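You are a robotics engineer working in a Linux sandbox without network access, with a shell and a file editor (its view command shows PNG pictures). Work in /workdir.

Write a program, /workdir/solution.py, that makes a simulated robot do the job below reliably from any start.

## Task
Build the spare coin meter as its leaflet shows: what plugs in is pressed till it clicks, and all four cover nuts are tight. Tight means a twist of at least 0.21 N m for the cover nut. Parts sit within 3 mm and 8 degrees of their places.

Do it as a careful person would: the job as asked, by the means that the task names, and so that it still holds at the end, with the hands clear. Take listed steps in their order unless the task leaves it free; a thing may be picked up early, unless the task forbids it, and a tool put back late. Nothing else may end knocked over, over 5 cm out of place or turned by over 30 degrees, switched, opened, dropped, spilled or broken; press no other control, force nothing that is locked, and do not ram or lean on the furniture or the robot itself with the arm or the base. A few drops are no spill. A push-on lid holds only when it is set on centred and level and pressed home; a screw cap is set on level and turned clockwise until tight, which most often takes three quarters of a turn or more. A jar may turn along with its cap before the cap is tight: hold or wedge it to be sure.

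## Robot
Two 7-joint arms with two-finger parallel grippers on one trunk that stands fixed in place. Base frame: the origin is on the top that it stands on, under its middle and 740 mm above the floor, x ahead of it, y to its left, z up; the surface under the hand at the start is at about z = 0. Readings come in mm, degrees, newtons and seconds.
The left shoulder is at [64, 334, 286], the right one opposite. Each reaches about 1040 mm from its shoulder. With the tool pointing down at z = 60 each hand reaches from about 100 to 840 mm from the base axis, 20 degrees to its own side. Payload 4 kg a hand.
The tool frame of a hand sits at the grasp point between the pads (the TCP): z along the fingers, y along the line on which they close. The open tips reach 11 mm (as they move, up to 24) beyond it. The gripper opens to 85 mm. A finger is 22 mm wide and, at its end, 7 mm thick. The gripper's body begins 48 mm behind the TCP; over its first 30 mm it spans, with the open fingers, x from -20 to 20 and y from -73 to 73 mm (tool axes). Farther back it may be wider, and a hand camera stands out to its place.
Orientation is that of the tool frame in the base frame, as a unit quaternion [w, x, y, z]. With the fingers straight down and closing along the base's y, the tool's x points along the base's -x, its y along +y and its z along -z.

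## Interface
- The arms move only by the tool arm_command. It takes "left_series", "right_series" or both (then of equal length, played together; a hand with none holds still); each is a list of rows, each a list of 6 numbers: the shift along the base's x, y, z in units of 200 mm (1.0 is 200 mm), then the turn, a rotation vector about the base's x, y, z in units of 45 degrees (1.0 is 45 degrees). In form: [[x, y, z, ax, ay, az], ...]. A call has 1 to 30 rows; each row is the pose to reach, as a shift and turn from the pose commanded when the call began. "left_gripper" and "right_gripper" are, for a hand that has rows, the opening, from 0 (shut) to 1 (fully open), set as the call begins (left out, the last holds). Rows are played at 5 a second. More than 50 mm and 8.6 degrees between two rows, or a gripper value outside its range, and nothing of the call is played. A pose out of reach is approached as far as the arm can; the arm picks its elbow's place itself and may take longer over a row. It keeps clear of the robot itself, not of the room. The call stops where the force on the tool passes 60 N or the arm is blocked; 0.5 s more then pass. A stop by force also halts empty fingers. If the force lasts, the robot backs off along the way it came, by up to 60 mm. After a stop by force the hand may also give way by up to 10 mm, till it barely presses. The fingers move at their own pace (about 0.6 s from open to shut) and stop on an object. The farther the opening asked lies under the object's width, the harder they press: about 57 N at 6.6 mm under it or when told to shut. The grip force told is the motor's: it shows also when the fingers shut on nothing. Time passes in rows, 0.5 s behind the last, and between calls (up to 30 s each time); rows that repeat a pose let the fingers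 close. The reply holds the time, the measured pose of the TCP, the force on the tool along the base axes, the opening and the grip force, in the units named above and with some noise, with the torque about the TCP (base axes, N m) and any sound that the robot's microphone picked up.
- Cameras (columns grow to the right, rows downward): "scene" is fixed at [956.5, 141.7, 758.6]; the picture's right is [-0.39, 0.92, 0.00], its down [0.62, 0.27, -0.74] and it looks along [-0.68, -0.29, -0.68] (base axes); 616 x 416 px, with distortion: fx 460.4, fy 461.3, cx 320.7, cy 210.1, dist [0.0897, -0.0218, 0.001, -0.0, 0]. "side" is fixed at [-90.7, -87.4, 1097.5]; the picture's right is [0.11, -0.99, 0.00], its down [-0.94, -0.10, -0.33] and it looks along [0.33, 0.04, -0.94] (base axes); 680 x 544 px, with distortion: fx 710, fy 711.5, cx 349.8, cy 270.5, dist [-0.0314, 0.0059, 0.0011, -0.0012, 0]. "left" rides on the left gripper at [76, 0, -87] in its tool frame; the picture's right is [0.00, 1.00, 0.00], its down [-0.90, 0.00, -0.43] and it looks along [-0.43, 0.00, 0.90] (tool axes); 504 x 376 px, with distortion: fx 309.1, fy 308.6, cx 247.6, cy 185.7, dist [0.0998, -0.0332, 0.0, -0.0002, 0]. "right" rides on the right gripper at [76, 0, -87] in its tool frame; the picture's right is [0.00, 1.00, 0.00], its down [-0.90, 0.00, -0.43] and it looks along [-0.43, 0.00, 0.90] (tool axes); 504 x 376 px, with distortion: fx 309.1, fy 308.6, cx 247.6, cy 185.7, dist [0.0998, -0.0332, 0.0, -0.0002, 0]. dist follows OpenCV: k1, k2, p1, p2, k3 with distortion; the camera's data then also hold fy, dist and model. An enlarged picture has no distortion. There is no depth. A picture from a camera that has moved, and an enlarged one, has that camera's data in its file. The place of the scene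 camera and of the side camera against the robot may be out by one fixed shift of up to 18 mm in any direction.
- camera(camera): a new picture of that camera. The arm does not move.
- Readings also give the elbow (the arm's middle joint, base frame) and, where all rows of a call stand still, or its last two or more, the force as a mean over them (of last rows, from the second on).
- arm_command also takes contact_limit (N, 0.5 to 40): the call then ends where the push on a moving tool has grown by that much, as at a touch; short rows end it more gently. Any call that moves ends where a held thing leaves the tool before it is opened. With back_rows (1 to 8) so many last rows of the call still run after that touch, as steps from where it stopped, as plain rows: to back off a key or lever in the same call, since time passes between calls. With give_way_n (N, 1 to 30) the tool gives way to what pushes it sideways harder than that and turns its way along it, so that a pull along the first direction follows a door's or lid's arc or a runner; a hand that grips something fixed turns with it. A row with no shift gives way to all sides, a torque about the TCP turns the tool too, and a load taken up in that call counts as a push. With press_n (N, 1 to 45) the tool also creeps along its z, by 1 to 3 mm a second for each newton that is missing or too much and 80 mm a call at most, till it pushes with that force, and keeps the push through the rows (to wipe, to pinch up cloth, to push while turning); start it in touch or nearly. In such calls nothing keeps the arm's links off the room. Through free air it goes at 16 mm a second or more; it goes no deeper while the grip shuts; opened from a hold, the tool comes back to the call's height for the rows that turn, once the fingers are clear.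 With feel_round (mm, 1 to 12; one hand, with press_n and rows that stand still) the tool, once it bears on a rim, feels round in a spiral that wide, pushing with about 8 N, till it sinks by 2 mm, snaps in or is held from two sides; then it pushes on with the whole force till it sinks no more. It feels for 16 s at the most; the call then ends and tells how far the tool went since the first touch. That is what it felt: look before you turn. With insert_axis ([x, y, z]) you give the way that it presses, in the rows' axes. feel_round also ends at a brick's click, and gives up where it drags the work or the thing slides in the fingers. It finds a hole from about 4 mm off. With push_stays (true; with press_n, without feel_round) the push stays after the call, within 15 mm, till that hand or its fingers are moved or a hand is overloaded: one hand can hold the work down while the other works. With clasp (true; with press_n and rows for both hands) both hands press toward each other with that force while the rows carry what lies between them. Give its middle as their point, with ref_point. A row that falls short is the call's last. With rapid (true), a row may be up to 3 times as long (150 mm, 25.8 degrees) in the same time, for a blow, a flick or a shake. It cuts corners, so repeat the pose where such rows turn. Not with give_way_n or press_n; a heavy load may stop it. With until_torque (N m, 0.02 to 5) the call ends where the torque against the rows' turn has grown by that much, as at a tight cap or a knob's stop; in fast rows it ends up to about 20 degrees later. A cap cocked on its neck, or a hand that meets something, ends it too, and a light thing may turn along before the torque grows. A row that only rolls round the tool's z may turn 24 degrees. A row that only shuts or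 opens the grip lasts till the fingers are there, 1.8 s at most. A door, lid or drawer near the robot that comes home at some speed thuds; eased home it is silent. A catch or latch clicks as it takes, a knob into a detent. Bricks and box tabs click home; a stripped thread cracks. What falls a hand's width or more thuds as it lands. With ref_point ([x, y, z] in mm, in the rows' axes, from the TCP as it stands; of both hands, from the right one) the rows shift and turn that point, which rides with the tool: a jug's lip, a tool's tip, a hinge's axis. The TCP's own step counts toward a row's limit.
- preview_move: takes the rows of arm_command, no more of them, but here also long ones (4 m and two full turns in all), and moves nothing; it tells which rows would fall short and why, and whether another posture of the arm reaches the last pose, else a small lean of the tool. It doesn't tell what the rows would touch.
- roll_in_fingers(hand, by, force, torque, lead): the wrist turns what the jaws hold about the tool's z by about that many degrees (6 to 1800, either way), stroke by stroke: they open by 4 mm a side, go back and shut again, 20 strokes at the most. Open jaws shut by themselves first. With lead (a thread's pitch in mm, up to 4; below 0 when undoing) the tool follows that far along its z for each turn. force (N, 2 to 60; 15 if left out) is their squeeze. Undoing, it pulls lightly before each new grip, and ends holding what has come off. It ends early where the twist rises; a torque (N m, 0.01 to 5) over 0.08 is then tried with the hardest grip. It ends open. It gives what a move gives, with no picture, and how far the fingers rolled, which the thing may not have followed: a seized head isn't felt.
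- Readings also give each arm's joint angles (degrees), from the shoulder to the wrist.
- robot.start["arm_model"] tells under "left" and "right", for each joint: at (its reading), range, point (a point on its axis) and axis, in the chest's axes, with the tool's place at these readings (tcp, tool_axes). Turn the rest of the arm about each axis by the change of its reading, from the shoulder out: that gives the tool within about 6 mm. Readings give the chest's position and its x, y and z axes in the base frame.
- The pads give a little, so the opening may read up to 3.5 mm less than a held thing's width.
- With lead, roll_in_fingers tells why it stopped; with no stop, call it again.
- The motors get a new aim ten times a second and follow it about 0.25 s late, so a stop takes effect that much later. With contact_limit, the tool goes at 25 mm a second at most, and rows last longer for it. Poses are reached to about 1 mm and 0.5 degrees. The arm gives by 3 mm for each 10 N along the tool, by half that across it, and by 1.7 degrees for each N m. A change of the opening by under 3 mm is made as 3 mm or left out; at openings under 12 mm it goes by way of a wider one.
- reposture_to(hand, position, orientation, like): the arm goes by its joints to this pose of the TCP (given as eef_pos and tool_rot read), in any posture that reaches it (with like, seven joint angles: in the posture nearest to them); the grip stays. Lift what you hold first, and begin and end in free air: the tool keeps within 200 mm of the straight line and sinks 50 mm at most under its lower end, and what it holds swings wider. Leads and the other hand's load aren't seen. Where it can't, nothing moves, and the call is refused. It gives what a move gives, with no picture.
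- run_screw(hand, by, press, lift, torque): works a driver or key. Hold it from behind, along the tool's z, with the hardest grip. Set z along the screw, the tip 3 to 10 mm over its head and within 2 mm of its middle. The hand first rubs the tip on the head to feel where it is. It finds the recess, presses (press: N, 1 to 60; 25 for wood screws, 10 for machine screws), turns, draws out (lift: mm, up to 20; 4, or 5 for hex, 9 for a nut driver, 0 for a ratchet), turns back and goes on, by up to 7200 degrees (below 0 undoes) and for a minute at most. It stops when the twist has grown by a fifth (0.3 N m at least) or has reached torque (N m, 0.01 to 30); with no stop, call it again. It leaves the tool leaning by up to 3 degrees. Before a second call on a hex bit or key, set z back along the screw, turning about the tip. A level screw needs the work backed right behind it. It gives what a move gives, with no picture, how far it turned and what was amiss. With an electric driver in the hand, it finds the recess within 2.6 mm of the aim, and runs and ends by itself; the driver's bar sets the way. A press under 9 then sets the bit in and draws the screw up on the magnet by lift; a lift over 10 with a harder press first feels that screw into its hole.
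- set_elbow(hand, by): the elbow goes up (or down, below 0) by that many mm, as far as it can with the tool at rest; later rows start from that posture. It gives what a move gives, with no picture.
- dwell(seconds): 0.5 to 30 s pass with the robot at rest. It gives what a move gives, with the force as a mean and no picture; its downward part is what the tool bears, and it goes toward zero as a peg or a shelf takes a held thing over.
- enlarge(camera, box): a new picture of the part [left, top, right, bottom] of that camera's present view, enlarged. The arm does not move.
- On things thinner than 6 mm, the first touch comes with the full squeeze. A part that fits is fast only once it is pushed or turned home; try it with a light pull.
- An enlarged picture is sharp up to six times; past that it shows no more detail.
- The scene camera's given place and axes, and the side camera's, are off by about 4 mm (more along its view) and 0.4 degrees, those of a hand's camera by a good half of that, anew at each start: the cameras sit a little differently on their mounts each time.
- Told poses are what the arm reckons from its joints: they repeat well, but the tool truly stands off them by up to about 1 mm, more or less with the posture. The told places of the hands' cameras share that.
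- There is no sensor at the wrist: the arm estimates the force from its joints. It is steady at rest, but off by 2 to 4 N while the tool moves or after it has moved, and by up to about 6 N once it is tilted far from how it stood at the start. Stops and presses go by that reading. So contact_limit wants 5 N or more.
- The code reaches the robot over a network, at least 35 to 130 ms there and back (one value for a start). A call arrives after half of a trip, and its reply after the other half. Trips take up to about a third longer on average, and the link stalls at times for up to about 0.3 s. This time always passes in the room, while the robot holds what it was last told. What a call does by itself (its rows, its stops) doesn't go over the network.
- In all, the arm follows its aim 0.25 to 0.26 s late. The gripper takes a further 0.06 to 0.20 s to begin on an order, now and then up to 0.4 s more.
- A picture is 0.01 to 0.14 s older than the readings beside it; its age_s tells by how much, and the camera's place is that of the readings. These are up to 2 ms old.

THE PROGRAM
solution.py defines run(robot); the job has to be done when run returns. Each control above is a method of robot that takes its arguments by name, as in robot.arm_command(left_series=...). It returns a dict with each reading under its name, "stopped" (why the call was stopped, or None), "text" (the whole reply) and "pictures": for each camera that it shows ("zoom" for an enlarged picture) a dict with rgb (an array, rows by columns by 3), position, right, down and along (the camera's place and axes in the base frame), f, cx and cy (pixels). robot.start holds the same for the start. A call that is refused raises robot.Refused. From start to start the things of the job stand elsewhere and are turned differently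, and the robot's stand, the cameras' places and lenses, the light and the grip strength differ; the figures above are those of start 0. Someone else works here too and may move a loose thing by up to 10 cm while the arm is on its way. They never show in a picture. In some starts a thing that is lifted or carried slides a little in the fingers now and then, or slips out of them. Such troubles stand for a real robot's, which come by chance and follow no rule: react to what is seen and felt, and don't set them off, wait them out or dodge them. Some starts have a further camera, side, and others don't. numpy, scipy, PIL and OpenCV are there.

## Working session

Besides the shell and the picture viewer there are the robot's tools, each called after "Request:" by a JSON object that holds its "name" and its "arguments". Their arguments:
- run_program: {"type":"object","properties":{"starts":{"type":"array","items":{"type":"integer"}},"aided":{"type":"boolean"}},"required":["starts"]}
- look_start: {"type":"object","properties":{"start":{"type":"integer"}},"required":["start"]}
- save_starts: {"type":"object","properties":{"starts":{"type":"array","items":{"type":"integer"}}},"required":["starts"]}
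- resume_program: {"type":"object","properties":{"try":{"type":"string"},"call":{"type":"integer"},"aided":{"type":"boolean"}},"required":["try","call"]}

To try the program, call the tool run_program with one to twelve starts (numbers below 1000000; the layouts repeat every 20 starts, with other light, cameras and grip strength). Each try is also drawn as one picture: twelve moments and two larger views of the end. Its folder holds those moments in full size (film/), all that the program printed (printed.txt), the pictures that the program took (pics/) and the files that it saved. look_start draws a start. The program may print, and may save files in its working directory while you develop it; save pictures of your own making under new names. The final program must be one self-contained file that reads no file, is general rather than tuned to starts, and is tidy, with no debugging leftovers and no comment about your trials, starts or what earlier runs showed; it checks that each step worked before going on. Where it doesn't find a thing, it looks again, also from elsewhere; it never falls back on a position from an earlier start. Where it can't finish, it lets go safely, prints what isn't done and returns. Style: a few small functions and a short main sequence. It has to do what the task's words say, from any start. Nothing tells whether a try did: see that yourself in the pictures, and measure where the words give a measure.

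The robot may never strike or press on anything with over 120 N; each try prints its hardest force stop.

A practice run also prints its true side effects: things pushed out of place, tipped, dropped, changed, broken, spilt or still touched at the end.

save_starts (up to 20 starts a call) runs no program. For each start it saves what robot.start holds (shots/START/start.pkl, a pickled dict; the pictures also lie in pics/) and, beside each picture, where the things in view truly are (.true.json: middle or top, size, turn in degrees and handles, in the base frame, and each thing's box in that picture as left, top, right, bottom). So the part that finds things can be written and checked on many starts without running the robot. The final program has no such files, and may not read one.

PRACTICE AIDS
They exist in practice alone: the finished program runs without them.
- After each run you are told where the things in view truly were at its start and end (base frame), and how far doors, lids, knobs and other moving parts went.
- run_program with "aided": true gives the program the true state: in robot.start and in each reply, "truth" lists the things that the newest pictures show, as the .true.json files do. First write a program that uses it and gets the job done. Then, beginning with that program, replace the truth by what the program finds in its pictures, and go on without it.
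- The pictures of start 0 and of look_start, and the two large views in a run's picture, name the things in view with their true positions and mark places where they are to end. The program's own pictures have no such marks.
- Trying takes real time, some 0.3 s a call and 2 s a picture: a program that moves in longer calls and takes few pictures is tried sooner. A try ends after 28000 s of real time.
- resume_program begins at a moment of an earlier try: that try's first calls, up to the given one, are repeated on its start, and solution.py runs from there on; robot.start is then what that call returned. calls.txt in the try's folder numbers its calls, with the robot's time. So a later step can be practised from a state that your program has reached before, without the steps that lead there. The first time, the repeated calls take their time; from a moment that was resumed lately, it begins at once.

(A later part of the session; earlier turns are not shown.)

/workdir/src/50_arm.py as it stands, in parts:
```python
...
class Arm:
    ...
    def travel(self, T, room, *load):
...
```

Request:
{"name": "run_program", "arguments": {"starts": [41,42,43,44,45,46,48,49,50,51], "aided": true}}

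```text
start 41: the program ran to its end; ended at 251 s after 314 calls; force stops 0; side effects: none; picture: runs/017_start41/film.png
truly, at the start (base frame, mm): spare meter case middle [315.0, 107.0, 34.0], turned -92.0 degrees; circuit board middle [399.0, -126.0, 43.0], turned -90.0 degrees; coin chute middle [417.0, -260.0, 28.0], turned -94.0 degrees; token box middle [300.0, -106.0, 29.0], turned -90.0 degrees; meter cover middle [353.0, 360.0, 32.0], turned -90.0 degrees; relay middle [235.0, -73.0, 24.0], turned -90.0 degrees; timer module middle [235.0, -143.0, 24.0], turned -90.0 degrees; display module middle [161.0, -277.0, 20.0], turned -136.0 degrees; meter fuse middle [345.0, -262.0, 18.0], turned -46.0 degrees; coin sensor middle [300.0, -212.0, 23.0], turned -90.0 degrees; cover nut middle [208.0, 384.0, 16.0], turned -103.0 degrees; cover nut middle [39.0, 411.0, 7.0], turned 64.0 degrees; cover nut middle [212.0, 320.0, 16.0], turned 177.0 degrees; cover nut middle [193.0, 270.0, 16.0], turned -90.0 degrees; start button cap middle [115.0, -110.0, 8.0], turned 69.0 degrees; coin mouthpiece middle [173.0, -167.0, 18.0], turned 83.0 degrees
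truly, at the end (base frame, mm): spare meter case middle [315.0, 107.0, 34.0], turned -92.0 degrees; circuit board middle [399.0, -126.0, 43.0], turned -90.0 degrees; coin chute middle [417.0, -260.0, 28.0], turned -94.0 degrees; token box middle [300.0, -106.0, 29.0], turned -90.0 degrees; meter cover middle [353.0, 360.0, 32.0], turned -90.0 degrees; relay middle [235.0, -73.0, 24.0], turned -90.0 degrees; timer module middle [235.0, -143.0, 24.0], turned -90.0 degrees; display module middle [161.0, -277.0, 20.0], turned -136.0 degrees; meter fuse middle [345.0, -262.0, 18.0], turned -46.0 degrees; coin sensor middle [300.0, -212.0, 23.0], turned -90.0 degrees; cover nut middle [208.0, 384.0, 16.0], turned -103.0 degrees; cover nut middle [39.0, 411.0, 7.0], turned 64.0 degrees; cover nut middle [212.0, 320.0, 16.0], turned 177.0 degrees; cover nut middle [193.0, 270.0, 16.0], turned -90.0 degrees; start button cap middle [115.0, -110.0, 8.0], turned 69.0 degrees; coin mouthpiece middle [173.0, -167.0, 18.0], turned 83.0 degrees
mount left [ 0.18 -3.29  0.29] 0.6389116523651254

start 42: the program ran to its end; ended at 235 s after 325 calls; force stops 0; side effects: none; picture: runs/017_start42/film.png
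truly, at the start (base frame, mm): spare meter case middle [335.0, 50.0, 34.0], turned -90.0 degrees; circuit board middle [461.0, -178.0, 43.0], turned -90.0 degrees; coin chute middle [530.0, -291.0, 25.0], turned 42.0 degrees; token box middle [362.0, -158.0, 29.0], turned -90.0 degrees; meter cover middle [403.0, 310.0, 32.0], turned -90.0 degrees; relay middle [290.0, -206.0, 21.0], turned 78.0 degrees; timer module middle [279.0, -64.0, 15.0], turned -177.0 degrees; display module middle [191.0, -334.0, 16.0], turned -126.0 degrees; meter fuse middle [480.0, -73.0, 9.0], turned -83.0 degrees; coin sensor middle [285.0, -146.0, 17.0], turned -90.0 degrees; cover nut middle [294.0, 463.0, 7.0], turned 35.0 degrees; cover nut middle [117.0, 426.0, 7.0], turned -140.0 degrees; cover nut middle [214.0, 285.0, 16.0], turned 90.0 degrees; cover nut middle [301.0, 180.0, 9.0], turned 170.0 degrees; start button cap middle [153.0, -138.0, 8.0], turned 33.0 degrees; coin mouthpiece middle [263.0, -258.0, 18.0], turned 151.0 degrees
truly, at the end (base frame, mm): spare meter case middle [335.0, 50.0, 34.0], turned -90.0 degrees; circuit board middle [461.0, -178.0, 43.0], turned -90.0 degrees; coin chute middle [530.0, -291.0, 25.0], turned 42.0 degrees; token box middle [362.0, -158.0, 29.0], turned -90.0 degrees; meter cover middle [403.0, 310.0, 32.0], turned -90.0 degrees; relay middle [290.0, -206.0, 21.0], turned 78.0 degrees; timer module middle [279.0, -64.0, 15.0], turned -177.0 degrees; display module middle [191.0, -334.0, 16.0], turned -126.0 degrees; meter fuse middle [480.0, -73.0, 9.0], turned -83.0 degrees; coin sensor middle [285.0, -146.0, 17.0], turned -90.0 degrees; cover nut middle [294.0, 463.0, 7.0], turned 35.0 degrees; cover nut middle [117.0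, 426.0, 7.0], turned -140.0 degrees; cover nut middle [214.0, 285.0, 16.0], turned 90.0 degrees; cover nut middle [301.0, 180.0, 9.0], turned 170.0 degrees; start button cap middle [153.0, -138.0, 8.0], turned 33.0 degrees; coin mouthpiece middle [263.0, -258.0, 18.0], turned 151.0 degrees
UNWIND left [ 73. 233. 114. -13.   2.  38.] [-152.3, -35.7, -92.7, 129.4, -43.4, 57.5, 56.5]

start 43: the program ran to its end; ended at 246 s after 326 calls; force stops 0; side effects: none; picture: runs/017_start43/film.png
truly, at the start (base frame, mm): spare meter case middle [382.0, 146.0, 34.0], turned -93.0 degrees; circuit board middle [461.0, -78.0, 43.0], turned -90.0 degrees; coin chute middle [553.0, -205.0, 12.0], turned -53.0 degrees; token box middle [362.0, -58.0, 29.0], turned -90.0 degrees; meter cover middle [403.0, 410.0, 32.0], turned -90.0 degrees; relay middle [297.0, -25.0, 24.0], turned -90.0 degrees; timer module middle [297.0, -95.0, 24.0], turned -90.0 degrees; display module middle [299.0, -155.0, 20.0], turned -86.0 degrees; meter fuse middle [365.0, -220.0, 23.0], turned -90.0 degrees; coin sensor middle [468.0, -192.0, 17.0], turned 24.0 degrees; cover nut middle [110.0, 402.0, 7.0], turned 14.0 degrees; cover nut middle [285.0, 558.0, 7.0], turned 123.0 degrees; cover nut middle [232.0, 390.0, 16.0], turned -172.0 degrees; cover nut middle [201.0, 331.0, 11.0], turned 39.0 degrees; start button cap middle [182.0, -136.0, 8.0], turned 47.0 degrees; coin mouthpiece middle [214.0, -228.0, 18.0], turned 99.0 degrees
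truly, at the end (base frame, mm): spare meter case middle [382.0, 146.0, 34.0], turned -93.0 degrees; circuit board middle [461.0, -78.0, 43.0], turned -90.0 degrees; coin chute middle [553.0, -205.0, 12.0], turned -53.0 degrees; token box middle [362.0, -58.0, 29.0], turned -90.0 degrees; meter cover middle [403.0, 410.0, 32.0], turned -90.0 degrees; relay middle [297.0, -25.0, 24.0], turned -90.0 degrees; timer module middle [297.0, -95.0, 24.0], turned -90.0 degrees; display module middle [299.0, -155.0, 20.0], turned -86.0 degrees; meter fuse middle [365.0, -220.0, 23.0], turned -90.0 degrees; coin sensor middle [468.0, -192.0, 17.0], turned 24.0 degrees; cover nut middle [110.0, 402.0, 7.0], turned 14.0 degrees; cover nut middle [285.0, 558.0, 7.0], turned 123.0 degrees; cover nut middle [232.0, 390.0, 16.0], turned -172.0 degrees; cover nut middle [201.0, 331.0, 11.0], turned 39.0 degrees; start button cap middle [182.0, -136.0, 8.0], turned 47.0 degrees; coin mouthpiece middle [214.0, -228.0, 18.0], turned 99.0 degrees
UNWIND left [ 53. 221. 108.  -8.  10.  48.] [-111.5, -15.6, -93.5, 141.2, -19.7, 44.8, 32.9]

start 44: the program ran to its end; ended at 217 s after 316 calls; force stops 0; side effects: none; picture: runs/017_start44/film.png
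truly, at the start (base frame, mm): spare meter case middle [324.0, -66.0, 34.0], turned 87.0 degrees; circuit board middle [461.0, -278.0, 43.0], turned -90.0 degrees; coin chute middle [435.0, -415.0, 28.0], turned 93.0 degrees; token box middle [362.0, -258.0, 29.0], turned -90.0 degrees; meter cover middle [403.0, 210.0, 32.0], turned -90.0 degrees; relay middle [297.0, -225.0, 24.0], turned -90.0 degrees; timer module middle [297.0, -295.0, 24.0], turned -90.0 degrees; display module middle [285.0, -352.0, 20.0], turned 83.0 degrees; meter fuse middle [479.0, -159.0, 9.0], turned 38.0 degrees; coin sensor middle [485.0, -383.0, 17.0], turned 38.0 degrees; cover nut middle [197.0, 303.0, 9.0], turned 140.0 degrees; cover nut middle [114.0, 187.0, 7.0], turned -126.0 degrees; cover nut middle [212.0, 168.0, 16.0], turned -27.0 degrees; cover nut middle [390.0, 75.0, 7.0], turned 23.0 degrees; start button cap middle [169.0, -234.0, 8.0], turned -58.0 degrees; coin mouthpiece middle [231.0, -321.0, 18.0], turned -54.0 degrees
truly, at the end (base frame, mm): spare meter case middle [324.0, -66.0, 34.0], turned 87.0 degrees; circuit board middle [461.0, -278.0, 43.0], turned -90.0 degrees; coin chute middle [435.0, -415.0, 28.0], turned 93.0 degrees; token box middle [362.0, -258.0, 29.0], turned -90.0 degrees; meter cover middle [403.0, 210.0, 32.0], turned -90.0 degrees; relay middle [297.0, -225.0, 24.0], turned -90.0 degrees; timer module middle [297.0, -295.0, 24.0], turned -90.0 degrees; display module middle [285.0, -352.0, 20.0], turned 83.0 degrees; meter fuse middle [479.0, -159.0, 9.0], turned 38.0 degrees; coin sensor middle [485.0, -383.0, 17.0], turned 38.0 degrees; cover nut middle [197.0, 303.0, 9.0], turned 140.0 degrees; cover nut middle [114.0, 187.0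, 7.0], turned -126.0 degrees; cover nut middle [212.0, 168.0, 16.0], turned -27.0 degrees; cover nut middle [390.0, 75.0, 7.0], turned 23.0 degrees; start button cap middle [169.0, -234.0, 8.0], turned -58.0 degrees; coin mouthpiece middle [231.0, -321.0, 18.0], turned -54.0 degrees
mount right [-1.06  2.18 -4.72] 0.7776822215135579

start 45: the program ran to its end; ended at 235 s after 322 calls; force stops 0; side effects: none; picture: runs/017_start45/film.png
truly, at the start (base frame, mm): spare meter case middle [277.0, 53.0, 34.0], turned 100.0 degrees; circuit board middle [461.0, -178.0, 43.0], turned -90.0 degrees; coin chute middle [493.0, -301.0, 28.0], turned 73.0 degrees; token box middle [362.0, -158.0, 29.0], turned -90.0 degrees; meter cover middle [403.0, 310.0, 32.0], turned -90.0 degrees; relay middle [450.0, -72.0, 12.0], turned -90.0 degrees; timer module middle [498.0, -57.0, 11.0], turned 126.0 degrees; display module middle [278.0, -334.0, 20.0], turned -111.0 degrees; meter fuse middle [440.0, -293.0, 18.0], turned 117.0 degrees; coin sensor middle [236.0, -106.0, 17.0], turned -13.0 degrees; cover nut middle [245.0, 366.0, 16.0], turned -143.0 degrees; cover nut middle [168.0, 382.0, 7.0], turned 93.0 degrees; cover nut middle [258.0, 292.0, 16.0], turned 57.0 degrees; cover nut middle [198.0, 238.0, 9.0], turned -78.0 degrees; start button cap middle [224.0, -202.0, 17.0], turned 94.0 degrees; coin mouthpiece middle [196.0, -296.0, 10.0], turned -104.0 degrees
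truly, at the end (base frame, mm): spare meter case middle [277.0, 53.0, 34.0], turned 100.0 degrees; circuit board middle [461.0, -178.0, 43.0], turned -90.0 degrees; coin chute middle [493.0, -301.0, 28.0], turned 73.0 degrees; token box middle [362.0, -158.0, 29.0], turned -90.0 degrees; meter cover middle [403.0, 310.0, 32.0], turned -90.0 degrees; relay middle [450.0, -72.0, 12.0], turned -90.0 degrees; timer module middle [498.0, -57.0, 11.0], turned 126.0 degrees; display module middle [278.0, -334.0, 20.0], turned -111.0 degrees; meter fuse middle [440.0, -293.0, 18.0], turned 117.0 degrees; coin sensor middle [236.0, -106.0, 17.0], turned -13.0 degrees; cover nut middle [245.0, 366.0, 16.0], turned -143.0 degrees; cover nut middle [168.0, 382.0, 7.0], turned 93.0 degrees; cover nut middle [258.0, 292.0, 16.0], turned 57.0 degrees; cover nut middle [198.0, 238.0, 9.0], turned -78.0 degrees; start button cap middle [224.0, -202.0, 17.0], turned 94.0 degrees; coin mouthpiece middle [196.0, -296.0, 10.0], turned -104.0 degrees
mount left [ 2.75  0.62 -3.58] 0.6477966195605906

start 46: the program ran to its end; ended at 232 s after 325 calls; force stops 0; side effects: none; picture: runs/017_start46/film.png
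truly, at the start (base frame, mm): spare meter case middle [334.0, 162.0, 34.0], turned -90.0 degrees; circuit board middle [461.0, -78.0, 43.0], turned -90.0 degrees; coin chute middle [461.0, -212.0, 28.0], turned -90.0 degrees; token box middle [362.0, -58.0, 29.0], turned -90.0 degrees; meter cover middle [401.0, 419.0, 32.0], turned -89.0 degrees; relay middle [283.0, -8.0, 21.0], turned -32.0 degrees; timer module middle [201.0, -4.0, 17.0], turned 9.0 degrees; display module middle [308.0, -152.0, 20.0], turned -49.0 degrees; meter fuse middle [394.0, 25.0, 9.0], turned 6.0 degrees; coin sensor middle [392.0, -176.0, 17.0], turned -177.0 degrees; cover nut middle [228.0, 451.0, 16.0], turned -21.0 degrees; cover nut middle [70.0, 428.0, 7.0], turned 17.0 degrees; cover nut middle [241.0, 386.0, 16.0], turned -89.0 degrees; cover nut middle [202.0, 319.0, 12.0], turned 78.0 degrees; start button cap middle [163.0, -108.0, 8.0], turned 56.0 degrees; coin mouthpiece middle [237.0, -239.0, 18.0], turned 113.0 degrees
truly, at the end (base frame, mm): spare meter case middle [334.0, 162.0, 34.0], turned -90.0 degrees; circuit board middle [461.0, -78.0, 43.0], turned -90.0 degrees; coin chute middle [461.0, -212.0, 28.0], turned -90.0 degrees; token box middle [362.0, -58.0, 29.0], turned -90.0 degrees; meter cover middle [401.0, 419.0, 32.0], turned -89.0 degrees; relay middle [283.0, -8.0, 21.0], turned -32.0 degrees; timer module middle [201.0, -4.0, 17.0], turned 9.0 degrees; display module middle [308.0, -152.0, 20.0], turned -49.0 degrees; meter fuse middle [394.0, 25.0, 9.0], turned 6.0 degrees; coin sensor middle [392.0, -176.0, 17.0], turned -177.0 degrees; cover nut middle [228.0, 451.0, 16.0], turned -21.0 degrees; cover nut middle [70.0, 428.0, 7.0], turned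 17.0 degrees; cover nut middle [241.0, 386.0, 16.0], turned -89.0 degrees; cover nut middle [202.0, 319.0, 12.0], turned 78.0 degrees; start button cap middle [163.0, -108.0, 8.0], turned 56.0 degrees; coin mouthpiece middle [237.0, -239.0, 18.0], turned 113.0 degrees
UNWIND left [ 64. 256. 218. -29.  -3.  39.] [-143.6, -42.2, -86.7, 99.8, -42.6, 84.6, 48.3]

start 48: the program ran to its end; ended at 240 s after 322 calls; force stops 0; side effects: none; picture: runs/017_start48/film.png
truly, at the start (base frame, mm): spare meter case middle [320.0, 134.0, 34.0], turned -87.0 degrees; circuit board middle [461.0, -78.0, 43.0], turned -90.0 degrees; coin chute middle [461.0, -212.0, 28.0], turned -90.0 degrees; token box middle [362.0, -58.0, 29.0], turned -90.0 degrees; meter cover middle [403.0, 410.0, 32.0], turned -90.0 degrees; relay middle [310.0, -14.0, 21.0], turned 8.0 degrees; timer module middle [297.0, -95.0, 24.0], turned -90.0 degrees; display module middle [274.0, -229.0, 20.0], turned 121.0 degrees; meter fuse middle [403.0, -207.0, 18.0], turned 86.0 degrees; coin sensor middle [343.0, -199.0, 17.0], turned 53.0 degrees; cover nut middle [91.0, 437.0, 7.0], turned 113.0 degrees; cover nut middle [158.0, 503.0, 7.0], turned 80.0 degrees; cover nut middle [489.0, 268.0, 7.0], turned 148.0 degrees; cover nut middle [215.0, 336.0, 16.0], turned 132.0 degrees; start button cap middle [171.0, -131.0, 8.0], turned -120.0 degrees; coin mouthpiece middle [195.0, -239.0, 10.0], turned -90.0 degrees
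truly, at the end (base frame, mm): spare meter case middle [320.0, 134.0, 34.0], turned -87.0 degrees; circuit board middle [461.0, -78.0, 43.0], turned -90.0 degrees; coin chute middle [461.0, -212.0, 28.0], turned -90.0 degrees; token box middle [362.0, -58.0, 29.0], turned -90.0 degrees; meter cover middle [403.0, 410.0, 32.0], turned -90.0 degrees; relay middle [310.0, -14.0, 21.0], turned 8.0 degrees; timer module middle [297.0, -95.0, 24.0], turned -90.0 degrees; display module middle [274.0, -229.0, 20.0], turned 121.0 degrees; meter fuse middle [403.0, -207.0, 18.0], turned 86.0 degrees; coin sensor middle [343.0, -199.0, 17.0], turned 53.0 degrees; cover nut middle [91.0, 437.0, 7.0], turned 113.0 degrees; cover nut middle [158.0, 503.0, 7.0], turned 80.0 degrees; cover nut middle [489.0, 268.0, 7.0], turned 148.0 degrees; cover nut middle [215.0, 336.0, 16.0], turned 132.0 degrees; start button cap middle [171.0, -131.0, 8.0], turned -120.0 degrees; coin mouthpiece middle [195.0, -239.0, 10.0], turned -90.0 degrees
mount left [ 0.73  2.43 -0.58] 0.6742797766735183

start 49: the program ran to its end; ended at 242 s after 316 calls; force stops 0; side effects: none; picture: runs/017_start49/film.png
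truly, at the start (base frame, mm): spare meter case middle [346.0, -52.0, 34.0], turned 100.0 degrees; circuit board middle [461.0, -278.0, 43.0], turned -90.0 degrees; coin chute middle [437.0, -413.0, 28.0], turned -180.0 degrees; token box middle [362.0, -258.0, 29.0], turned -90.0 degrees; meter cover middle [403.0, 210.0, 32.0], turned -90.0 degrees; relay middle [261.0, -214.0, 21.0], turned 126.0 degrees; timer module middle [297.0, -295.0, 24.0], turned -90.0 degrees; display module middle [297.0, -390.0, 24.0], turned -90.0 degrees; meter fuse middle [193.0, -192.0, 9.0], turned 161.0 degrees; coin sensor middle [490.0, -407.0, 17.0], turned 37.0 degrees; cover nut middle [113.0, 191.0, 7.0], turned 94.0 degrees; cover nut middle [204.0, 315.0, 12.0], turned 31.0 degrees; cover nut middle [243.0, 180.0, 16.0], turned -90.0 degrees; cover nut middle [214.0, 115.0, 16.0], turned -64.0 degrees; start button cap middle [168.0, -291.0, 8.0], turned -47.0 degrees; coin mouthpiece middle [191.0, -430.0, 10.0], turned 77.0 degrees
truly, at the end (base frame, mm): spare meter case middle [346.0, -52.0, 34.0], turned 100.0 degrees; circuit board middle [461.0, -278.0, 43.0], turned -90.0 degrees; coin chute middle [437.0, -413.0, 28.0], turned -180.0 degrees; token box middle [362.0, -258.0, 29.0], turned -90.0 degrees; meter cover middle [403.0, 210.0, 32.0], turned -90.0 degrees; relay middle [261.0, -214.0, 21.0], turned 126.0 degrees; timer module middle [297.0, -295.0, 24.0], turned -90.0 degrees; display module middle [297.0, -390.0, 24.0], turned -90.0 degrees; meter fuse middle [193.0, -192.0, 9.0], turned 161.0 degrees; coin sensor middle [490.0, -407.0, 17.0], turned 37.0 degrees; cover nut middle [113.0, 191.0, 7.0], turned 94.0 degrees; cover nut middle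 [204.0, 315.0, 12.0], turned 31.0 degrees; cover nut middle [243.0, 180.0, 16.0], turned -90.0 degrees; cover nut middle [214.0, 115.0, 16.0], turned -64.0 degrees; start button cap middle [168.0, -291.0, 8.0], turned -47.0 degrees; coin mouthpiece middle [191.0, -430.0, 10.0], turned 77.0 degrees

start 50: the program ran to its end; ended at 225 s after 323 calls; force stops 0; side effects: none; picture: runs/017_start50/film.png
truly, at the start (base frame, mm): spare meter case middle [335.0, 150.0, 34.0], turned -90.0 degrees; circuit board middle [461.0, -78.0, 43.0], turned -90.0 degrees; coin chute middle [501.0, -215.0, 28.0], turned 57.0 degrees; token box middle [362.0, -58.0, 29.0], turned -90.0 degrees; meter cover middle [403.0, 410.0, 32.0], turned -90.0 degrees; relay middle [288.0, -20.0, 21.0], turned -29.0 degrees; timer module middle [404.0, -203.0, 20.0], turned 147.0 degrees; display module middle [303.0, -159.0, 20.0], turned 8.0 degrees; meter fuse middle [453.0, -218.0, 18.0], turned 25.0 degrees; coin sensor middle [347.0, 24.0, 11.0], turned -153.0 degrees; cover nut middle [155.0, 430.0, 7.0], turned 45.0 degrees; cover nut middle [200.0, 518.0, 9.0], turned 11.0 degrees; cover nut middle [214.0, 322.0, 16.0], turned -14.0 degrees; cover nut middle [289.0, 278.0, 9.0], turned 12.0 degrees; start button cap middle [211.0, -35.0, 17.0], turned 139.0 degrees; coin mouthpiece middle [222.0, -210.0, 18.0], turned 83.0 degrees
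truly, at the end (base frame, mm): spare meter case middle [335.0, 150.0, 34.0], turned -90.0 degrees; circuit board middle [461.0, -78.0, 43.0], turned -90.0 degrees; coin chute middle [501.0, -215.0, 28.0], turned 57.0 degrees; token box middle [362.0, -58.0, 29.0], turned -90.0 degrees; meter cover middle [403.0, 410.0, 32.0], turned -90.0 degrees; relay middle [288.0, -20.0, 21.0], turned -29.0 degrees; timer module middle [404.0, -203.0, 20.0], turned 147.0 degrees; display module middle [303.0, -159.0, 20.0], turned 8.0 degrees; meter fuse middle [453.0, -218.0, 18.0], turned 25.0 degrees; coin sensor middle [347.0, 24.0, 11.0], turned -153.0 degrees; cover nut middle [155.0, 430.0, 7.0], turned 45.0 degrees; cover nut middle [200.0, 518.0, 9.0], turned 11.0 degrees; cover nut middle [214.0, 322.0, 16.0], turned -14.0 degrees; cover nut middle [289.0, 278.0, 9.0], turned 12.0 degrees; start button cap middle [211.0, -35.0, 17.0], turned 139.0 degrees; coin mouthpiece middle [222.0, -210.0, 18.0], turned 83.0 degrees

start 51: the program ran to its end; ended at 232 s after 316 calls; force stops 0; side effects: none; picture: runs/017_start51/film.png
truly, at the start (base frame, mm): spare meter case middle [342.0, 11.0, 34.0], turned -84.0 degrees; circuit board middle [461.0, -228.0, 43.0], turned -90.0 degrees; coin chute middle [461.0, -362.0, 28.0], turned -90.0 degrees; token box middle [370.0, -210.0, 29.0], turned 86.0 degrees; meter cover middle [392.0, 269.0, 32.0], turned -87.0 degrees; relay middle [313.0, -146.0, 21.0], turned 98.0 degrees; timer module middle [238.0, -144.0, 20.0], turned -47.0 degrees; display module middle [297.0, -340.0, 24.0], turned -90.0 degrees; meter fuse middle [404.0, -370.0, 18.0], turned -1.0 degrees; coin sensor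 middle [339.0, -367.0, 18.0], turned -88.0 degrees; cover nut middle [203.0, 343.0, 16.0], turned 23.0 degrees; cover nut middle [52.0, 234.0, 7.0], turned 170.0 degrees; cover nut middle [234.0, 231.0, 16.0], turned -87.0 degrees; cover nut middle [196.0, 175.0, 12.0], turned 76.0 degrees; start button cap middle [196.0, -216.0, 8.0], turned -8.0 degrees; coin mouthpiece middle [268.0, -267.0, 18.0], turned 95.0 degrees
truly, at the end (base frame, mm): spare meter case middle [342.0, 11.0, 34.0], turned -84.0 degrees; circuit board middle [461.0, -228.0, 43.0], turned -90.0 degrees; coin chute middle [461.0, -362.0, 28.0], turned -90.0 degrees; token box middle [370.0, -210.0, 29.0], turned 86.0 degrees; meter cover middle [392.0, 269.0, 32.0], turned -87.0 degrees; relay middle [313.0, -146.0, 21.0], turned 98.0 degrees; timer module middle [238.0, -144.0, 20.0], turned -47.0 degrees; display module middle [297.0, -340.0, 24.0], turned -90.0 degrees; meter fuse middle [404.0, -370.0, 18.0], turned -1.0 degrees; coin sensor middle [339.0, -367.0, 18.0], turned -88.0 degrees; cover nut middle [203.0, 343.0, 16.0], turned 23.0 degrees; cover nut middle [52.0, 234.0, 7.0], turned 170.0 degrees; cover nut middle [234.0, 231.0, 16.0], turned -87.0 degrees; cover nut middle [196.0, 175.0, 12.0], turned 76.0 degrees; start button cap middle [196.0, -216.0, 8.0], turned -8.0 degrees; coin mouthpiece middle [268.0, -267.0, 18.0], turned 95.0 degrees
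```

```bash
cd /workdir && ls runs | tail -12
```

```text
016_start40
016_start47
017_start41
017_start42
017_start43
017_start44
017_start45
017_start46
017_start48
017_start49
017_start50
017_start51
```

Request:
{"name": "run_program", "arguments": {"starts": [52,53,54,55,56,57,58,59,60,67], "aided": true}}

```text
start 52: the program ran to its end; ended at 227 s after 314 calls; force stops 0; side effects: none; picture: runs/018_start52/film.png
truly, at the start (base frame, mm): spare meter case middle [332.0, 0.0, 34.0], turned -179.0 degrees; circuit board middle [411.0, -228.0, 43.0], turned -90.0 degrees; coin chute middle [411.0, -362.0, 28.0], turned -90.0 degrees; token box middle [312.0, -208.0, 29.0], turned -90.0 degrees; meter cover middle [353.0, 260.0, 32.0], turned -90.0 degrees; relay middle [359.0, -359.0, 21.0], turned -33.0 degrees; timer module middle [216.0, -148.0, 20.0], turned -165.0 degrees; display module middle [274.0, -320.0, 20.0], turned -96.0 degrees; meter fuse middle [248.0, -121.0, 9.0], turned 104.0 degrees; coin sensor middle [450.0, -363.0, 17.0], turned -61.0 degrees; cover nut middle [-11.0, 281.0, 7.0], turned -56.0 degrees; cover nut middle [61.0, 251.0, 7.0], turned 26.0 degrees; cover nut middle [193.0, 230.0, 16.0], turned -90.0 degrees; cover nut middle [198.0, 133.0, 13.0], turned -111.0 degrees; start button cap middle [190.0, -210.0, 17.0], turned -90.0 degrees; coin mouthpiece middle [190.0, -300.0, 18.0], turned -90.0 degrees
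truly, at the end (base frame, mm): spare meter case middle [332.0, 0.0, 34.0], turned -179.0 degrees; circuit board middle [411.0, -228.0, 43.0], turned -90.0 degrees; coin chute middle [411.0, -362.0, 28.0], turned -90.0 degrees; token box middle [312.0, -208.0, 29.0], turned -90.0 degrees; meter cover middle [353.0, 260.0, 32.0], turned -90.0 degrees; relay middle [359.0, -359.0, 21.0], turned -33.0 degrees; timer module middle [216.0, -148.0, 20.0], turned -165.0 degrees; display module middle [274.0, -320.0, 20.0], turned -96.0 degrees; meter fuse middle [248.0, -121.0, 9.0], turned 104.0 degrees; coin sensor middle [450.0, -363.0, 17.0], turned -61.0 degrees; cover nut middle [-11.0, 281.0, 7.0], turned -56.0 degrees; cover nut middle [61.0, 251.0, 7.0], turned 26.0 degrees; cover nut middle [193.0, 230.0, 16.0], turned -90.0 degrees; cover nut middle [198.0, 133.0, 13.0], turned -111.0 degrees; start button cap middle [190.0, -210.0, 17.0], turned -90.0 degrees; coin mouthpiece middle [190.0, -300.0, 18.0], turned -90.0 degrees
UNWIND left [ 86. 156. 185.  -1.  15. 145.] [58.4, 1.9, -28.7, 133.5, -6.4, 61.3, -18.6]
('nut', -11.0, 281.0, 7.0) the left arm cannot get there [ 86. 156. 185.  -1.  15. 145.]

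start 53: the program ran to its end; ended at 229 s after 316 calls; force stops 0; side effects: none; picture: runs/018_start53/film.png
truly, at the start (base frame, mm): spare meter case middle [266.0, -4.0, 34.0], turned -92.0 degrees; circuit board middle [404.0, -202.0, 43.0], turned 96.0 degrees; coin chute middle [411.0, -362.0, 28.0], turned -90.0 degrees; token box middle [312.0, -208.0, 29.0], turned -90.0 degrees; meter cover middle [353.0, 260.0, 32.0], turned -90.0 degrees; relay middle [212.0, -147.0, 21.0], turned 98.0 degrees; timer module middle [247.0, -245.0, 24.0], turned -90.0 degrees; display module middle [228.0, -398.0, 20.0], turned 146.0 degrees; meter fuse middle [372.0, -322.0, 18.0], turned 52.0 degrees; coin sensor middle [460.0, -338.0, 17.0], turned -107.0 degrees; cover nut middle [202.0, 286.0, 16.0], turned 72.0 degrees; cover nut middle [96.0, 239.0, 7.0], turned 115.0 degrees; cover nut middle [200.0, 237.0, 16.0], turned -52.0 degrees; cover nut middle [150.0, 197.0, 9.0], turned -174.0 degrees; start button cap middle [124.0, -277.0, 8.0], turned 146.0 degrees; coin mouthpiece middle [193.0, -312.0, 18.0], turned -176.0 degrees
truly, at the end (base frame, mm): spare meter case middle [266.0, -4.0, 34.0], turned -92.0 degrees; circuit board middle [404.0, -202.0, 43.0], turned 96.0 degrees; coin chute middle [411.0, -362.0, 28.0], turned -90.0 degrees; token box middle [312.0, -208.0, 29.0], turned -90.0 degrees; meter cover middle [353.0, 260.0, 32.0], turned -90.0 degrees; relay middle [212.0, -147.0, 21.0], turned 98.0 degrees; timer module middle [247.0, -245.0, 24.0], turned -90.0 degrees; display module middle [228.0, -398.0, 20.0], turned 146.0 degrees; meter fuse middle [372.0, -322.0, 18.0], turned 52.0 degrees; coin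 sensor middle [460.0, -338.0, 17.0], turned -107.0 degrees; cover nut middle [202.0, 286.0, 16.0], turned 72.0 degrees; cover nut middle [96.0, 239.0, 7.0], turned 115.0 degrees; cover nut middle [200.0, 237.0, 16.0], turned -52.0 degrees; cover nut middle [150.0, 197.0, 9.0], turned -174.0 degrees; start button cap middle [124.0, -277.0, 8.0], turned 146.0 degrees; coin mouthpiece middle [193.0, -312.0, 18.0], turned -176.0 degrees

start 54: the program ran to its end; ended at 255 s after 325 calls; force stops 0; side effects: none; picture: runs/018_start54/film.png
truly, at the start (base frame, mm): spare meter case middle [327.0, 62.0, 34.0], turned -94.0 degrees; circuit board middle [461.0, -178.0, 43.0], turned -90.0 degrees; coin chute middle [491.0, -290.0, 28.0], turned 164.0 degrees; token box middle [362.0, -158.0, 29.0], turned -90.0 degrees; meter cover middle [403.0, 310.0, 32.0], turned -90.0 degrees; relay middle [267.0, -83.0, 19.0], turned 90.0 degrees; timer module middle [500.0, -71.0, 11.0], turned 132.0 degrees; display module middle [294.0, -261.0, 20.0], turned 98.0 degrees; meter fuse middle [397.0, -302.0, 18.0], turned 127.0 degrees; coin sensor middle [362.0, -264.0, 23.0], turned -90.0 degrees; cover nut middle [171.0, 443.0, 7.0], turned -159.0 degrees; cover nut middle [283.0, 453.0, 7.0], turned 94.0 degrees; cover nut middle [215.0, 288.0, 16.0], turned 44.0 degrees; cover nut middle [495.0, 157.0, 7.0], turned 78.0 degrees; start button cap middle [155.0, -162.0, 8.0], turned -23.0 degrees; coin mouthpiece middle [312.0, -348.0, 18.0], turned -92.0 degrees
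truly, at the end (base frame, mm): spare meter case middle [327.0, 62.0, 34.0], turned -94.0 degrees; circuit board middle [461.0, -178.0, 43.0], turned -90.0 degrees; coin chute middle [491.0, -290.0, 28.0], turned 164.0 degrees; token box middle [362.0, -158.0, 29.0], turned -90.0 degrees; meter cover middle [403.0, 310.0, 32.0], turned -90.0 degrees; relay middle [267.0, -83.0, 19.0], turned 90.0 degrees; timer module middle [500.0, -71.0, 11.0], turned 132.0 degrees; display module middle [294.0, -261.0, 20.0], turned 98.0 degrees; meter fuse middle [397.0, -302.0, 18.0], turned 127.0 degrees; coin sensor middle [362.0, -264.0, 23.0], turned -90.0 degrees; cover nut middle [171.0, 443.0, 7.0], turned -159.0 degrees; cover nut middle [283.0, 453.0, 7.0], turned 94.0 degrees; cover nut middle [215.0, 288.0, 16.0], turned 44.0 degrees; cover nut middle [495.0, 157.0, 7.0], turned 78.0 degrees; start button cap middle [155.0, -162.0, 8.0], turned -23.0 degrees; coin mouthpiece middle [312.0, -348.0, 18.0], turned -92.0 degrees
mount right [ 1.22 -0.08  0.31] 0.7618533743392704
UNWIND left [ 74. 223. 114. -13.   2.  41.] [-149.6, -32.8, -92.5, 132.0, -41.6, 54.3, 54.9]

start 55: the program ran to its end; ended at 238 s after 316 calls; force stops 0; side effects: none; picture: runs/018_start55/film.png
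truly, at the start (base frame, mm): spare meter case middle [317.0, -54.0, 34.0], turned -95.0 degrees; circuit board middle [461.0, -278.0, 43.0], turned -90.0 degrees; coin chute middle [487.0, -406.0, 28.0], turned 109.0 degrees; token box middle [320.0, -301.0, 29.0], turned -174.0 degrees; meter cover middle [403.0, 210.0, 32.0], turned -90.0 degrees; relay middle [322.0, -232.0, 21.0], turned 119.0 degrees; timer module middle [420.0, -410.0, 20.0], turned -43.0 degrees; display module middle [242.0, -407.0, 20.0], turned -11.0 degrees; meter fuse middle [365.0, -420.0, 23.0], turned -90.0 degrees; coin sensor middle [373.0, -241.0, 17.0], turned 89.0 degrees; cover nut middle [76.0, 186.0, 7.0], turned 18.0 degrees; cover nut middle [213.0, 251.0, 16.0], turned -180.0 degrees; cover nut middle [223.0, 168.0, 16.0], turned -40.0 degrees; cover nut middle [243.0, 120.0, 16.0], turned -90.0 degrees; start button cap middle [151.0, -232.0, 8.0], turned 65.0 degrees; coin mouthpiece middle [212.0, -336.0, 18.0], turned 77.0 degrees
truly, at the end (base frame, mm): spare meter case middle [317.0, -54.0, 34.0], turned -95.0 degrees; circuit board middle [461.0, -278.0, 43.0], turned -90.0 degrees; coin chute middle [487.0, -406.0, 28.0], turned 109.0 degrees; token box middle [320.0, -301.0, 29.0], turned -174.0 degrees; meter cover middle [403.0, 210.0, 32.0], turned -90.0 degrees; relay middle [322.0, -232.0, 21.0], turned 119.0 degrees; timer module middle [420.0, -410.0, 20.0], turned -43.0 degrees; display module middle [242.0, -407.0, 20.0], turned -11.0 degrees; meter fuse middle [365.0, -420.0, 23.0], turned -90.0 degrees; coin sensor middle [373.0, -241.0, 17.0], turned 89.0 degrees; cover nut middle [76.0, 186.0, 7.0], turned 18.0 degrees; cover nut middle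 [213.0, 251.0, 16.0], turned -180.0 degrees; cover nut middle [223.0, 168.0, 16.0], turned -40.0 degrees; cover nut middle [243.0, 120.0, 16.0], turned -90.0 degrees; start button cap middle [151.0, -232.0, 8.0], turned 65.0 degrees; coin mouthpiece middle [212.0, -336.0, 18.0], turned 77.0 degrees

start 56: the program ran to its end; ended at 219 s after 316 calls; force stops 0; side effects: none; picture: runs/018_start56/film.png
truly, at the start (base frame, mm): spare meter case middle [324.0, -44.0, 34.0], turned -94.0 degrees; circuit board middle [461.0, -278.0, 43.0], turned -90.0 degrees; coin chute middle [493.0, -159.0, 19.0], turned -59.0 degrees; token box middle [362.0, -258.0, 29.0], turned -90.0 degrees; meter cover middle [403.0, 210.0, 32.0], turned -90.0 degrees; relay middle [405.0, -412.0, 21.0], turned -74.0 degrees; timer module middle [338.0, -393.0, 20.0], turned 148.0 degrees; display module middle [241.0, -433.0, 20.0], turned 159.0 degrees; meter fuse middle [280.0, -210.0, 18.0], turned 87.0 degrees; coin sensor middle [477.0, -394.0, 17.0], turned -94.0 degrees; cover nut middle [221.0, 343.0, 9.0], turned -158.0 degrees; cover nut middle [72.0, 216.0, 7.0], turned 96.0 degrees; cover nut middle [243.0, 180.0, 16.0], turned -90.0 degrees; cover nut middle [233.0, 102.0, 16.0], turned 90.0 degrees; start button cap middle [166.0, -264.0, 8.0], turned 27.0 degrees; coin mouthpiece middle [203.0, -363.0, 15.0], turned 2.0 degrees
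truly, at the end (base frame, mm): spare meter case middle [324.0, -44.0, 34.0], turned -94.0 degrees; circuit board middle [461.0, -278.0, 43.0], turned -90.0 degrees; coin chute middle [493.0, -159.0, 19.0], turned -59.0 degrees; token box middle [362.0, -258.0, 29.0], turned -90.0 degrees; meter cover middle [403.0, 210.0, 32.0], turned -90.0 degrees; relay middle [405.0, -412.0, 21.0], turned -74.0 degrees; timer module middle [338.0, -393.0, 20.0], turned 148.0 degrees; display module middle [241.0, -433.0, 20.0], turned 159.0 degrees; meter fuse middle [280.0, -210.0, 18.0], turned 87.0 degrees; coin sensor middle [477.0, -394.0, 17.0], turned -94.0 degrees; cover nut middle [221.0, 343.0, 9.0], turned -158.0 degrees; cover nut middle [72.0, 216.0, 7.0], turned 96.0 degrees; cover nut middle [243.0, 180.0, 16.0], turned -90.0 degrees; cover nut middle [233.0, 102.0, 16.0], turned 90.0 degrees; start button cap middle [166.0, -264.0, 8.0], turned 27.0 degrees; coin mouthpiece middle [203.0, -363.0, 15.0], turned 2.0 degrees

start 57: the program ran to its end; ended at 226 s after 312 calls; force stops 0; side effects: none; picture: runs/018_start57/film.png
truly, at the start (base frame, mm): spare meter case middle [302.0, -54.0, 34.0], turned -99.0 degrees; circuit board middle [461.0, -278.0, 43.0], turned -90.0 degrees; coin chute middle [514.0, -390.0, 28.0], turned 54.0 degrees; token box middle [362.0, -258.0, 29.0], turned -90.0 degrees; meter cover middle [403.0, 210.0, 32.0], turned -90.0 degrees; relay middle [243.0, -204.0, 21.0], turned 72.0 degrees; timer module middle [435.0, -398.0, 20.0], turned 131.0 degrees; display module middle [229.0, -436.0, 20.0], turned 100.0 degrees; meter fuse middle [365.0, -420.0, 23.0], turned -90.0 degrees; coin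 sensor middle [480.0, -154.0, 8.0], turned -60.0 degrees; cover nut middle [68.0, 251.0, 7.0], turned 174.0 degrees; cover nut middle [125.0, 179.0, 7.0], turned -22.0 degrees; cover nut middle [221.0, 170.0, 16.0], turned 90.0 degrees; cover nut middle [265.0, 178.0, 16.0], turned 80.0 degrees; start button cap middle [170.0, -272.0, 8.0], turned -98.0 degrees; coin mouthpiece middle [291.0, -446.0, 18.0], turned 88.0 degrees
truly, at the end (base frame, mm): spare meter case middle [302.0, -54.0, 34.0], turned -99.0 degrees; circuit board middle [461.0, -278.0, 43.0], turned -90.0 degrees; coin chute middle [514.0, -390.0, 28.0], turned 54.0 degrees; token box middle [362.0, -258.0, 29.0], turned -90.0 degrees; meter cover middle [403.0, 210.0, 32.0], turned -90.0 degrees; relay middle [243.0, -204.0, 21.0], turned 72.0 degrees; timer module middle [435.0, -398.0, 20.0], turned 131.0 degrees; display module middle [229.0, -436.0, 20.0], turned 100.0 degrees; meter fuse middle [365.0, -420.0, 23.0], turned -90.0 degrees; coin sensor middle [480.0, -154.0, 8.0], turned -60.0 degrees; cover nut middle [68.0, 251.0, 7.0], turned 174.0 degrees; cover nut middle [125.0, 179.0, 7.0], turned -22.0 degrees; cover nut middle [221.0, 170.0, 16.0], turned 90.0 degrees; cover nut middle [265.0, 178.0, 16.0], turned 80.0 degrees; start button cap middle [170.0, -272.0, 8.0], turned -98.0 degrees; coin mouthpiece middle [291.0, -446.0, 18.0], turned 88.0 degrees
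UNWIND left [ 55. 154. 185.  -9.  12. 113.] [53.1, 11.2, -21.8, 141.4, 2.1, 45.0, -11.7]
('nut', 68.0, 251.0, 7.0) the left arm cannot get there [ 55. 154. 185.  -9.  12. 113.]

start 58: the program ran to its end; ended at 254 s after 323 calls; force stops 0; side effects: none; picture: runs/018_start58/film.png
truly, at the start (base frame, mm): spare meter case middle [313.0, 62.0, 34.0], turned -87.0 degrees; circuit board middle [461.0, -178.0, 43.0], turned -90.0 degrees; coin chute middle [412.0, -323.0, 28.0], turned 133.0 degrees; token box middle [299.0, -180.0, 29.0], turned -79.0 degrees; meter cover middle [403.0, 310.0, 32.0], turned -90.0 degrees; relay middle [193.0, -103.0, 16.0], turned -180.0 degrees; timer module middle [508.0, -297.0, 20.0], turned -85.0 degrees; display module middle [192.0, -303.0, 16.0], turned 13.0 degrees; meter fuse middle [482.0, -74.0, 9.0], turned -55.0 degrees; coin sensor middle [317.0, -75.0, 11.0], turned -147.0 degrees; cover nut middle [263.0, 355.0, 16.0], turned -16.0 degrees; cover nut middle [195.0, 390.0, 7.0], turned 26.0 degrees; cover nut middle [257.0, 277.0, 16.0], turned -143.0 degrees; cover nut middle [220.0, 219.0, 16.0], turned -148.0 degrees; start button cap middle [186.0, -253.0, 8.0], turned -151.0 degrees; coin mouthpiece middle [270.0, -316.0, 18.0], turned 140.0 degrees
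truly, at the end (base frame, mm): spare meter case middle [313.0, 62.0, 34.0], turned -87.0 degrees; circuit board middle [461.0, -178.0, 43.0], turned -90.0 degrees; coin chute middle [412.0, -323.0, 28.0], turned 133.0 degrees; token box middle [299.0, -180.0, 29.0], turned -79.0 degrees; meter cover middle [403.0, 310.0, 32.0], turned -90.0 degrees; relay middle [193.0, -103.0, 16.0], turned -180.0 degrees; timer module middle [508.0, -297.0, 20.0], turned -85.0 degrees; display module middle [192.0, -303.0, 16.0], turned 13.0 degrees; meter fuse middle [482.0, -74.0, 9.0], turned -55.0 degrees; coin sensor middle [317.0, -75.0, 11.0], turned -147.0 degrees; cover nut middle [263.0, 355.0, 16.0], turned -16.0 degrees; cover nut middle [195.0, 390.0, 7.0], turned 26.0 degrees; cover nut middle [257.0, 277.0, 16.0], turned -143.0 degrees; cover nut middle [220.0, 219.0, 16.0], turned -148.0 degrees; start button cap middle [186.0, -253.0, 8.0], turned -151.0 degrees; coin mouthpiece middle [270.0, -316.0, 18.0], turned 140.0 degrees

start 59: the program ran to its end; ended at 234 s after 325 calls; force stops 0; side effects: none; picture: runs/018_start59/film.png
truly, at the start (base frame, mm): spare meter case middle [366.0, 143.0, 34.0], turned -84.0 degrees; circuit board middle [461.0, -78.0, 43.0], turned -90.0 degrees; coin chute middle [453.0, -187.0, 28.0], turned -2.0 degrees; token box middle [362.0, -58.0, 29.0], turned -90.0 degrees; meter cover middle [384.0, 408.0, 32.0], turned -89.0 degrees; relay middle [316.0, 0.0, 21.0], turned 40.0 degrees; timer module middle [297.0, -95.0, 24.0], turned -90.0 degrees; display module middle [329.0, -214.0, 20.0], turned -81.0 degrees; meter fuse middle [339.0, -141.0, 18.0], turned 16.0 degrees; coin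 sensor middle [243.0, -8.0, 17.0], turned 95.0 degrees; cover nut middle [107.0, 480.0, 7.0], turned 178.0 degrees; cover nut middle [282.0, 564.0, 7.0], turned -89.0 degrees; cover nut middle [224.0, 376.0, 16.0], turned -89.0 degrees; cover nut middle [205.0, 324.0, 16.0], turned 143.0 degrees; start button cap middle [177.0, -125.0, 8.0], turned -129.0 degrees; coin mouthpiece middle [195.0, -196.0, 10.0], turned -106.0 degrees
truly, at the end (base frame, mm): spare meter case middle [366.0, 143.0, 34.0], turned -84.0 degrees; circuit board middle [461.0, -78.0, 43.0], turned -90.0 degrees; coin chute middle [453.0, -187.0, 28.0], turned -2.0 degrees; token box middle [362.0, -58.0, 29.0], turned -90.0 degrees; meter cover middle [384.0, 408.0, 32.0], turned -89.0 degrees; relay middle [316.0, 0.0, 21.0], turned 40.0 degrees; timer module middle [297.0, -95.0, 24.0], turned -90.0 degrees; display module middle [329.0, -214.0, 20.0], turned -81.0 degrees; meter fuse middle [339.0, -141.0, 18.0], turned 16.0 degrees; coin sensor middle [243.0, -8.0, 17.0], turned 95.0 degrees; cover nut middle [107.0, 480.0, 7.0], turned 178.0 degrees; cover nut middle [282.0, 564.0, 7.0], turned -89.0 degrees; cover nut middle [224.0, 376.0, 16.0], turned -89.0 degrees; cover nut middle [205.0, 324.0, 16.0], turned 143.0 degrees; start button cap middle [177.0, -125.0, 8.0], turned -129.0 degrees; coin mouthpiece middle [195.0, -196.0, 10.0], turned -106.0 degrees
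UNWIND left [ 58. 211. 123.  -7.  12.  58.] [-106.6, -18.5, -89.4, 140.2, -22.4, 47.5, 37.0]

start 60: the program ran to its end; ended at 212 s after 308 calls; force stops 0; side effects: none; picture: runs/018_start60/film.png
truly, at the start (base frame, mm): spare meter case middle [308.0, 1.0, 34.0], turned -89.0 degrees; circuit board middle [411.0, -228.0, 43.0], turned -90.0 degrees; coin chute middle [362.0, -335.0, 28.0], turned 13.0 degrees; token box middle [312.0, -208.0, 29.0], turned -90.0 degrees; meter cover middle [353.0, 260.0, 32.0], turned -90.0 degrees; relay middle [239.0, -198.0, 21.0], turned -23.0 degrees; timer module middle [486.0, -339.0, 14.0], turned -104.0 degrees; display module middle [218.0, -399.0, 20.0], turned -170.0 degrees; meter fuse middle [253.0, -129.0, 9.0], turned 72.0 degrees; coin sensor middle [376.0, -372.0, 17.0], turned 1.0 degrees; cover nut middle [-4.0, 250.0, 7.0], turned -128.0 degrees; cover nut middle [72.0, 230.0, 7.0], turned 3.0 degrees; cover nut middle [183.0, 216.0, 16.0], turned -137.0 degrees; cover nut middle [208.0, 154.0, 16.0], turned -136.0 degrees; start button cap middle [112.0, -196.0, 8.0], turned -55.0 degrees; coin mouthpiece middle [155.0, -347.0, 16.0], turned -36.0 degrees
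truly, at the end (base frame, mm): spare meter case middle [308.0, 1.0, 34.0], turned -89.0 degrees; circuit board middle [411.0, -228.0, 43.0], turned -90.0 degrees; coin chute middle [362.0, -335.0, 28.0], turned 13.0 degrees; token box middle [312.0, -208.0, 29.0], turned -90.0 degrees; meter cover middle [353.0, 260.0, 32.0], turned -90.0 degrees; relay middle [239.0, -198.0, 21.0], turned -23.0 degrees; timer module middle [486.0, -339.0, 14.0], turned -104.0 degrees; display module middle [218.0, -399.0, 20.0], turned -170.0 degrees; meter fuse middle [253.0, -129.0, 9.0], turned 72.0 degrees; coin sensor middle [376.0, -372.0, 17.0], turned 1.0 degrees; cover nut middle [-4.0, 250.0, 7.0], turned -128.0 degrees; cover nut middle [72.0, 230.0, 7.0], turned 3.0 degrees; cover nut middle [183.0, 216.0, 16.0], turned -137.0 degrees; cover nut middle [208.0, 154.0, 16.0], turned -136.0 degrees; start button cap middle [112.0, -196.0, 8.0], turned -55.0 degrees; coin mouthpiece middle [155.0, -347.0, 16.0], turned -36.0 degrees

start 67: the program ran to its end; ended at 252 s after 316 calls; force stops 0; side effects: none; picture: runs/018_start67/film.png
truly, at the start (base frame, mm): spare meter case middle [256.0, -42.0, 34.0], turned -85.0 degrees; circuit board middle [452.0, -204.0, 38.0], turned 89.0 degrees; coin chute middle [291.0, -208.0, 28.0], turned 179.0 degrees; token box middle [362.0, -258.0, 29.0], turned -90.0 degrees; meter cover middle [403.0, 210.0, 32.0], turned -90.0 degrees; relay middle [178.0, -221.0, 15.0], turned 170.0 degrees; timer module middle [297.0, -295.0, 24.0], turned -90.0 degrees; display module middle [238.0, -326.0, 20.0], turned 128.0 degrees; meter fuse middle [517.0, -394.0, 18.0], turned 39.0 degrees; coin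 sensor middle [337.0, -394.0, 17.0], turned 148.0 degrees; cover nut middle [82.0, 172.0, 7.0], turned -77.0 degrees; cover nut middle [149.0, 208.0, 7.0], turned 179.0 degrees; cover nut middle [243.0, 180.0, 16.0], turned -90.0 degrees; cover nut middle [218.0, 110.0, 16.0], turned 85.0 degrees; start button cap middle [169.0, -298.0, 8.0], turned 121.0 degrees; coin mouthpiece middle [195.0, -411.0, 13.0], turned -168.0 degrees
truly, at the end (base frame, mm): spare meter case middle [256.0, -42.0, 34.0], turned -85.0 degrees; circuit board middle [452.0, -204.0, 38.0], turned 89.0 degrees; coin chute middle [291.0, -208.0, 28.0], turned 179.0 degrees; token box middle [362.0, -258.0, 29.0], turned -90.0 degrees; meter cover middle [403.0, 210.0, 32.0], turned -90.0 degrees; relay middle [178.0, -221.0, 15.0], turned 170.0 degrees; timer module middle [297.0, -295.0, 24.0], turned -90.0 degrees; display module middle [238.0, -326.0, 20.0], turned 128.0 degrees; meter fuse middle [517.0, -394.0, 18.0], turned 39.0 degrees; coin sensor middle [337.0, -394.0, 17.0], turned 148.0 degrees; cover nut middle [82.0, 172.0, 7.0], turned -77.0 degrees; cover nut middle [149.0, 208.0, 7.0], turned 179.0 degrees; cover nut middle [243.0, 180.0, 16.0], turned -90.0 degrees; cover nut middle [218.0, 110.0, 16.0], turned 85.0 degrees; start button cap middle [169.0, -298.0, 8.0], turned 121.0 degrees; coin mouthpiece middle [195.0, -411.0, 13.0], turned -168.0 degrees
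mount right [2.44 1.35 0.4 ] 0.6547019664314458
```

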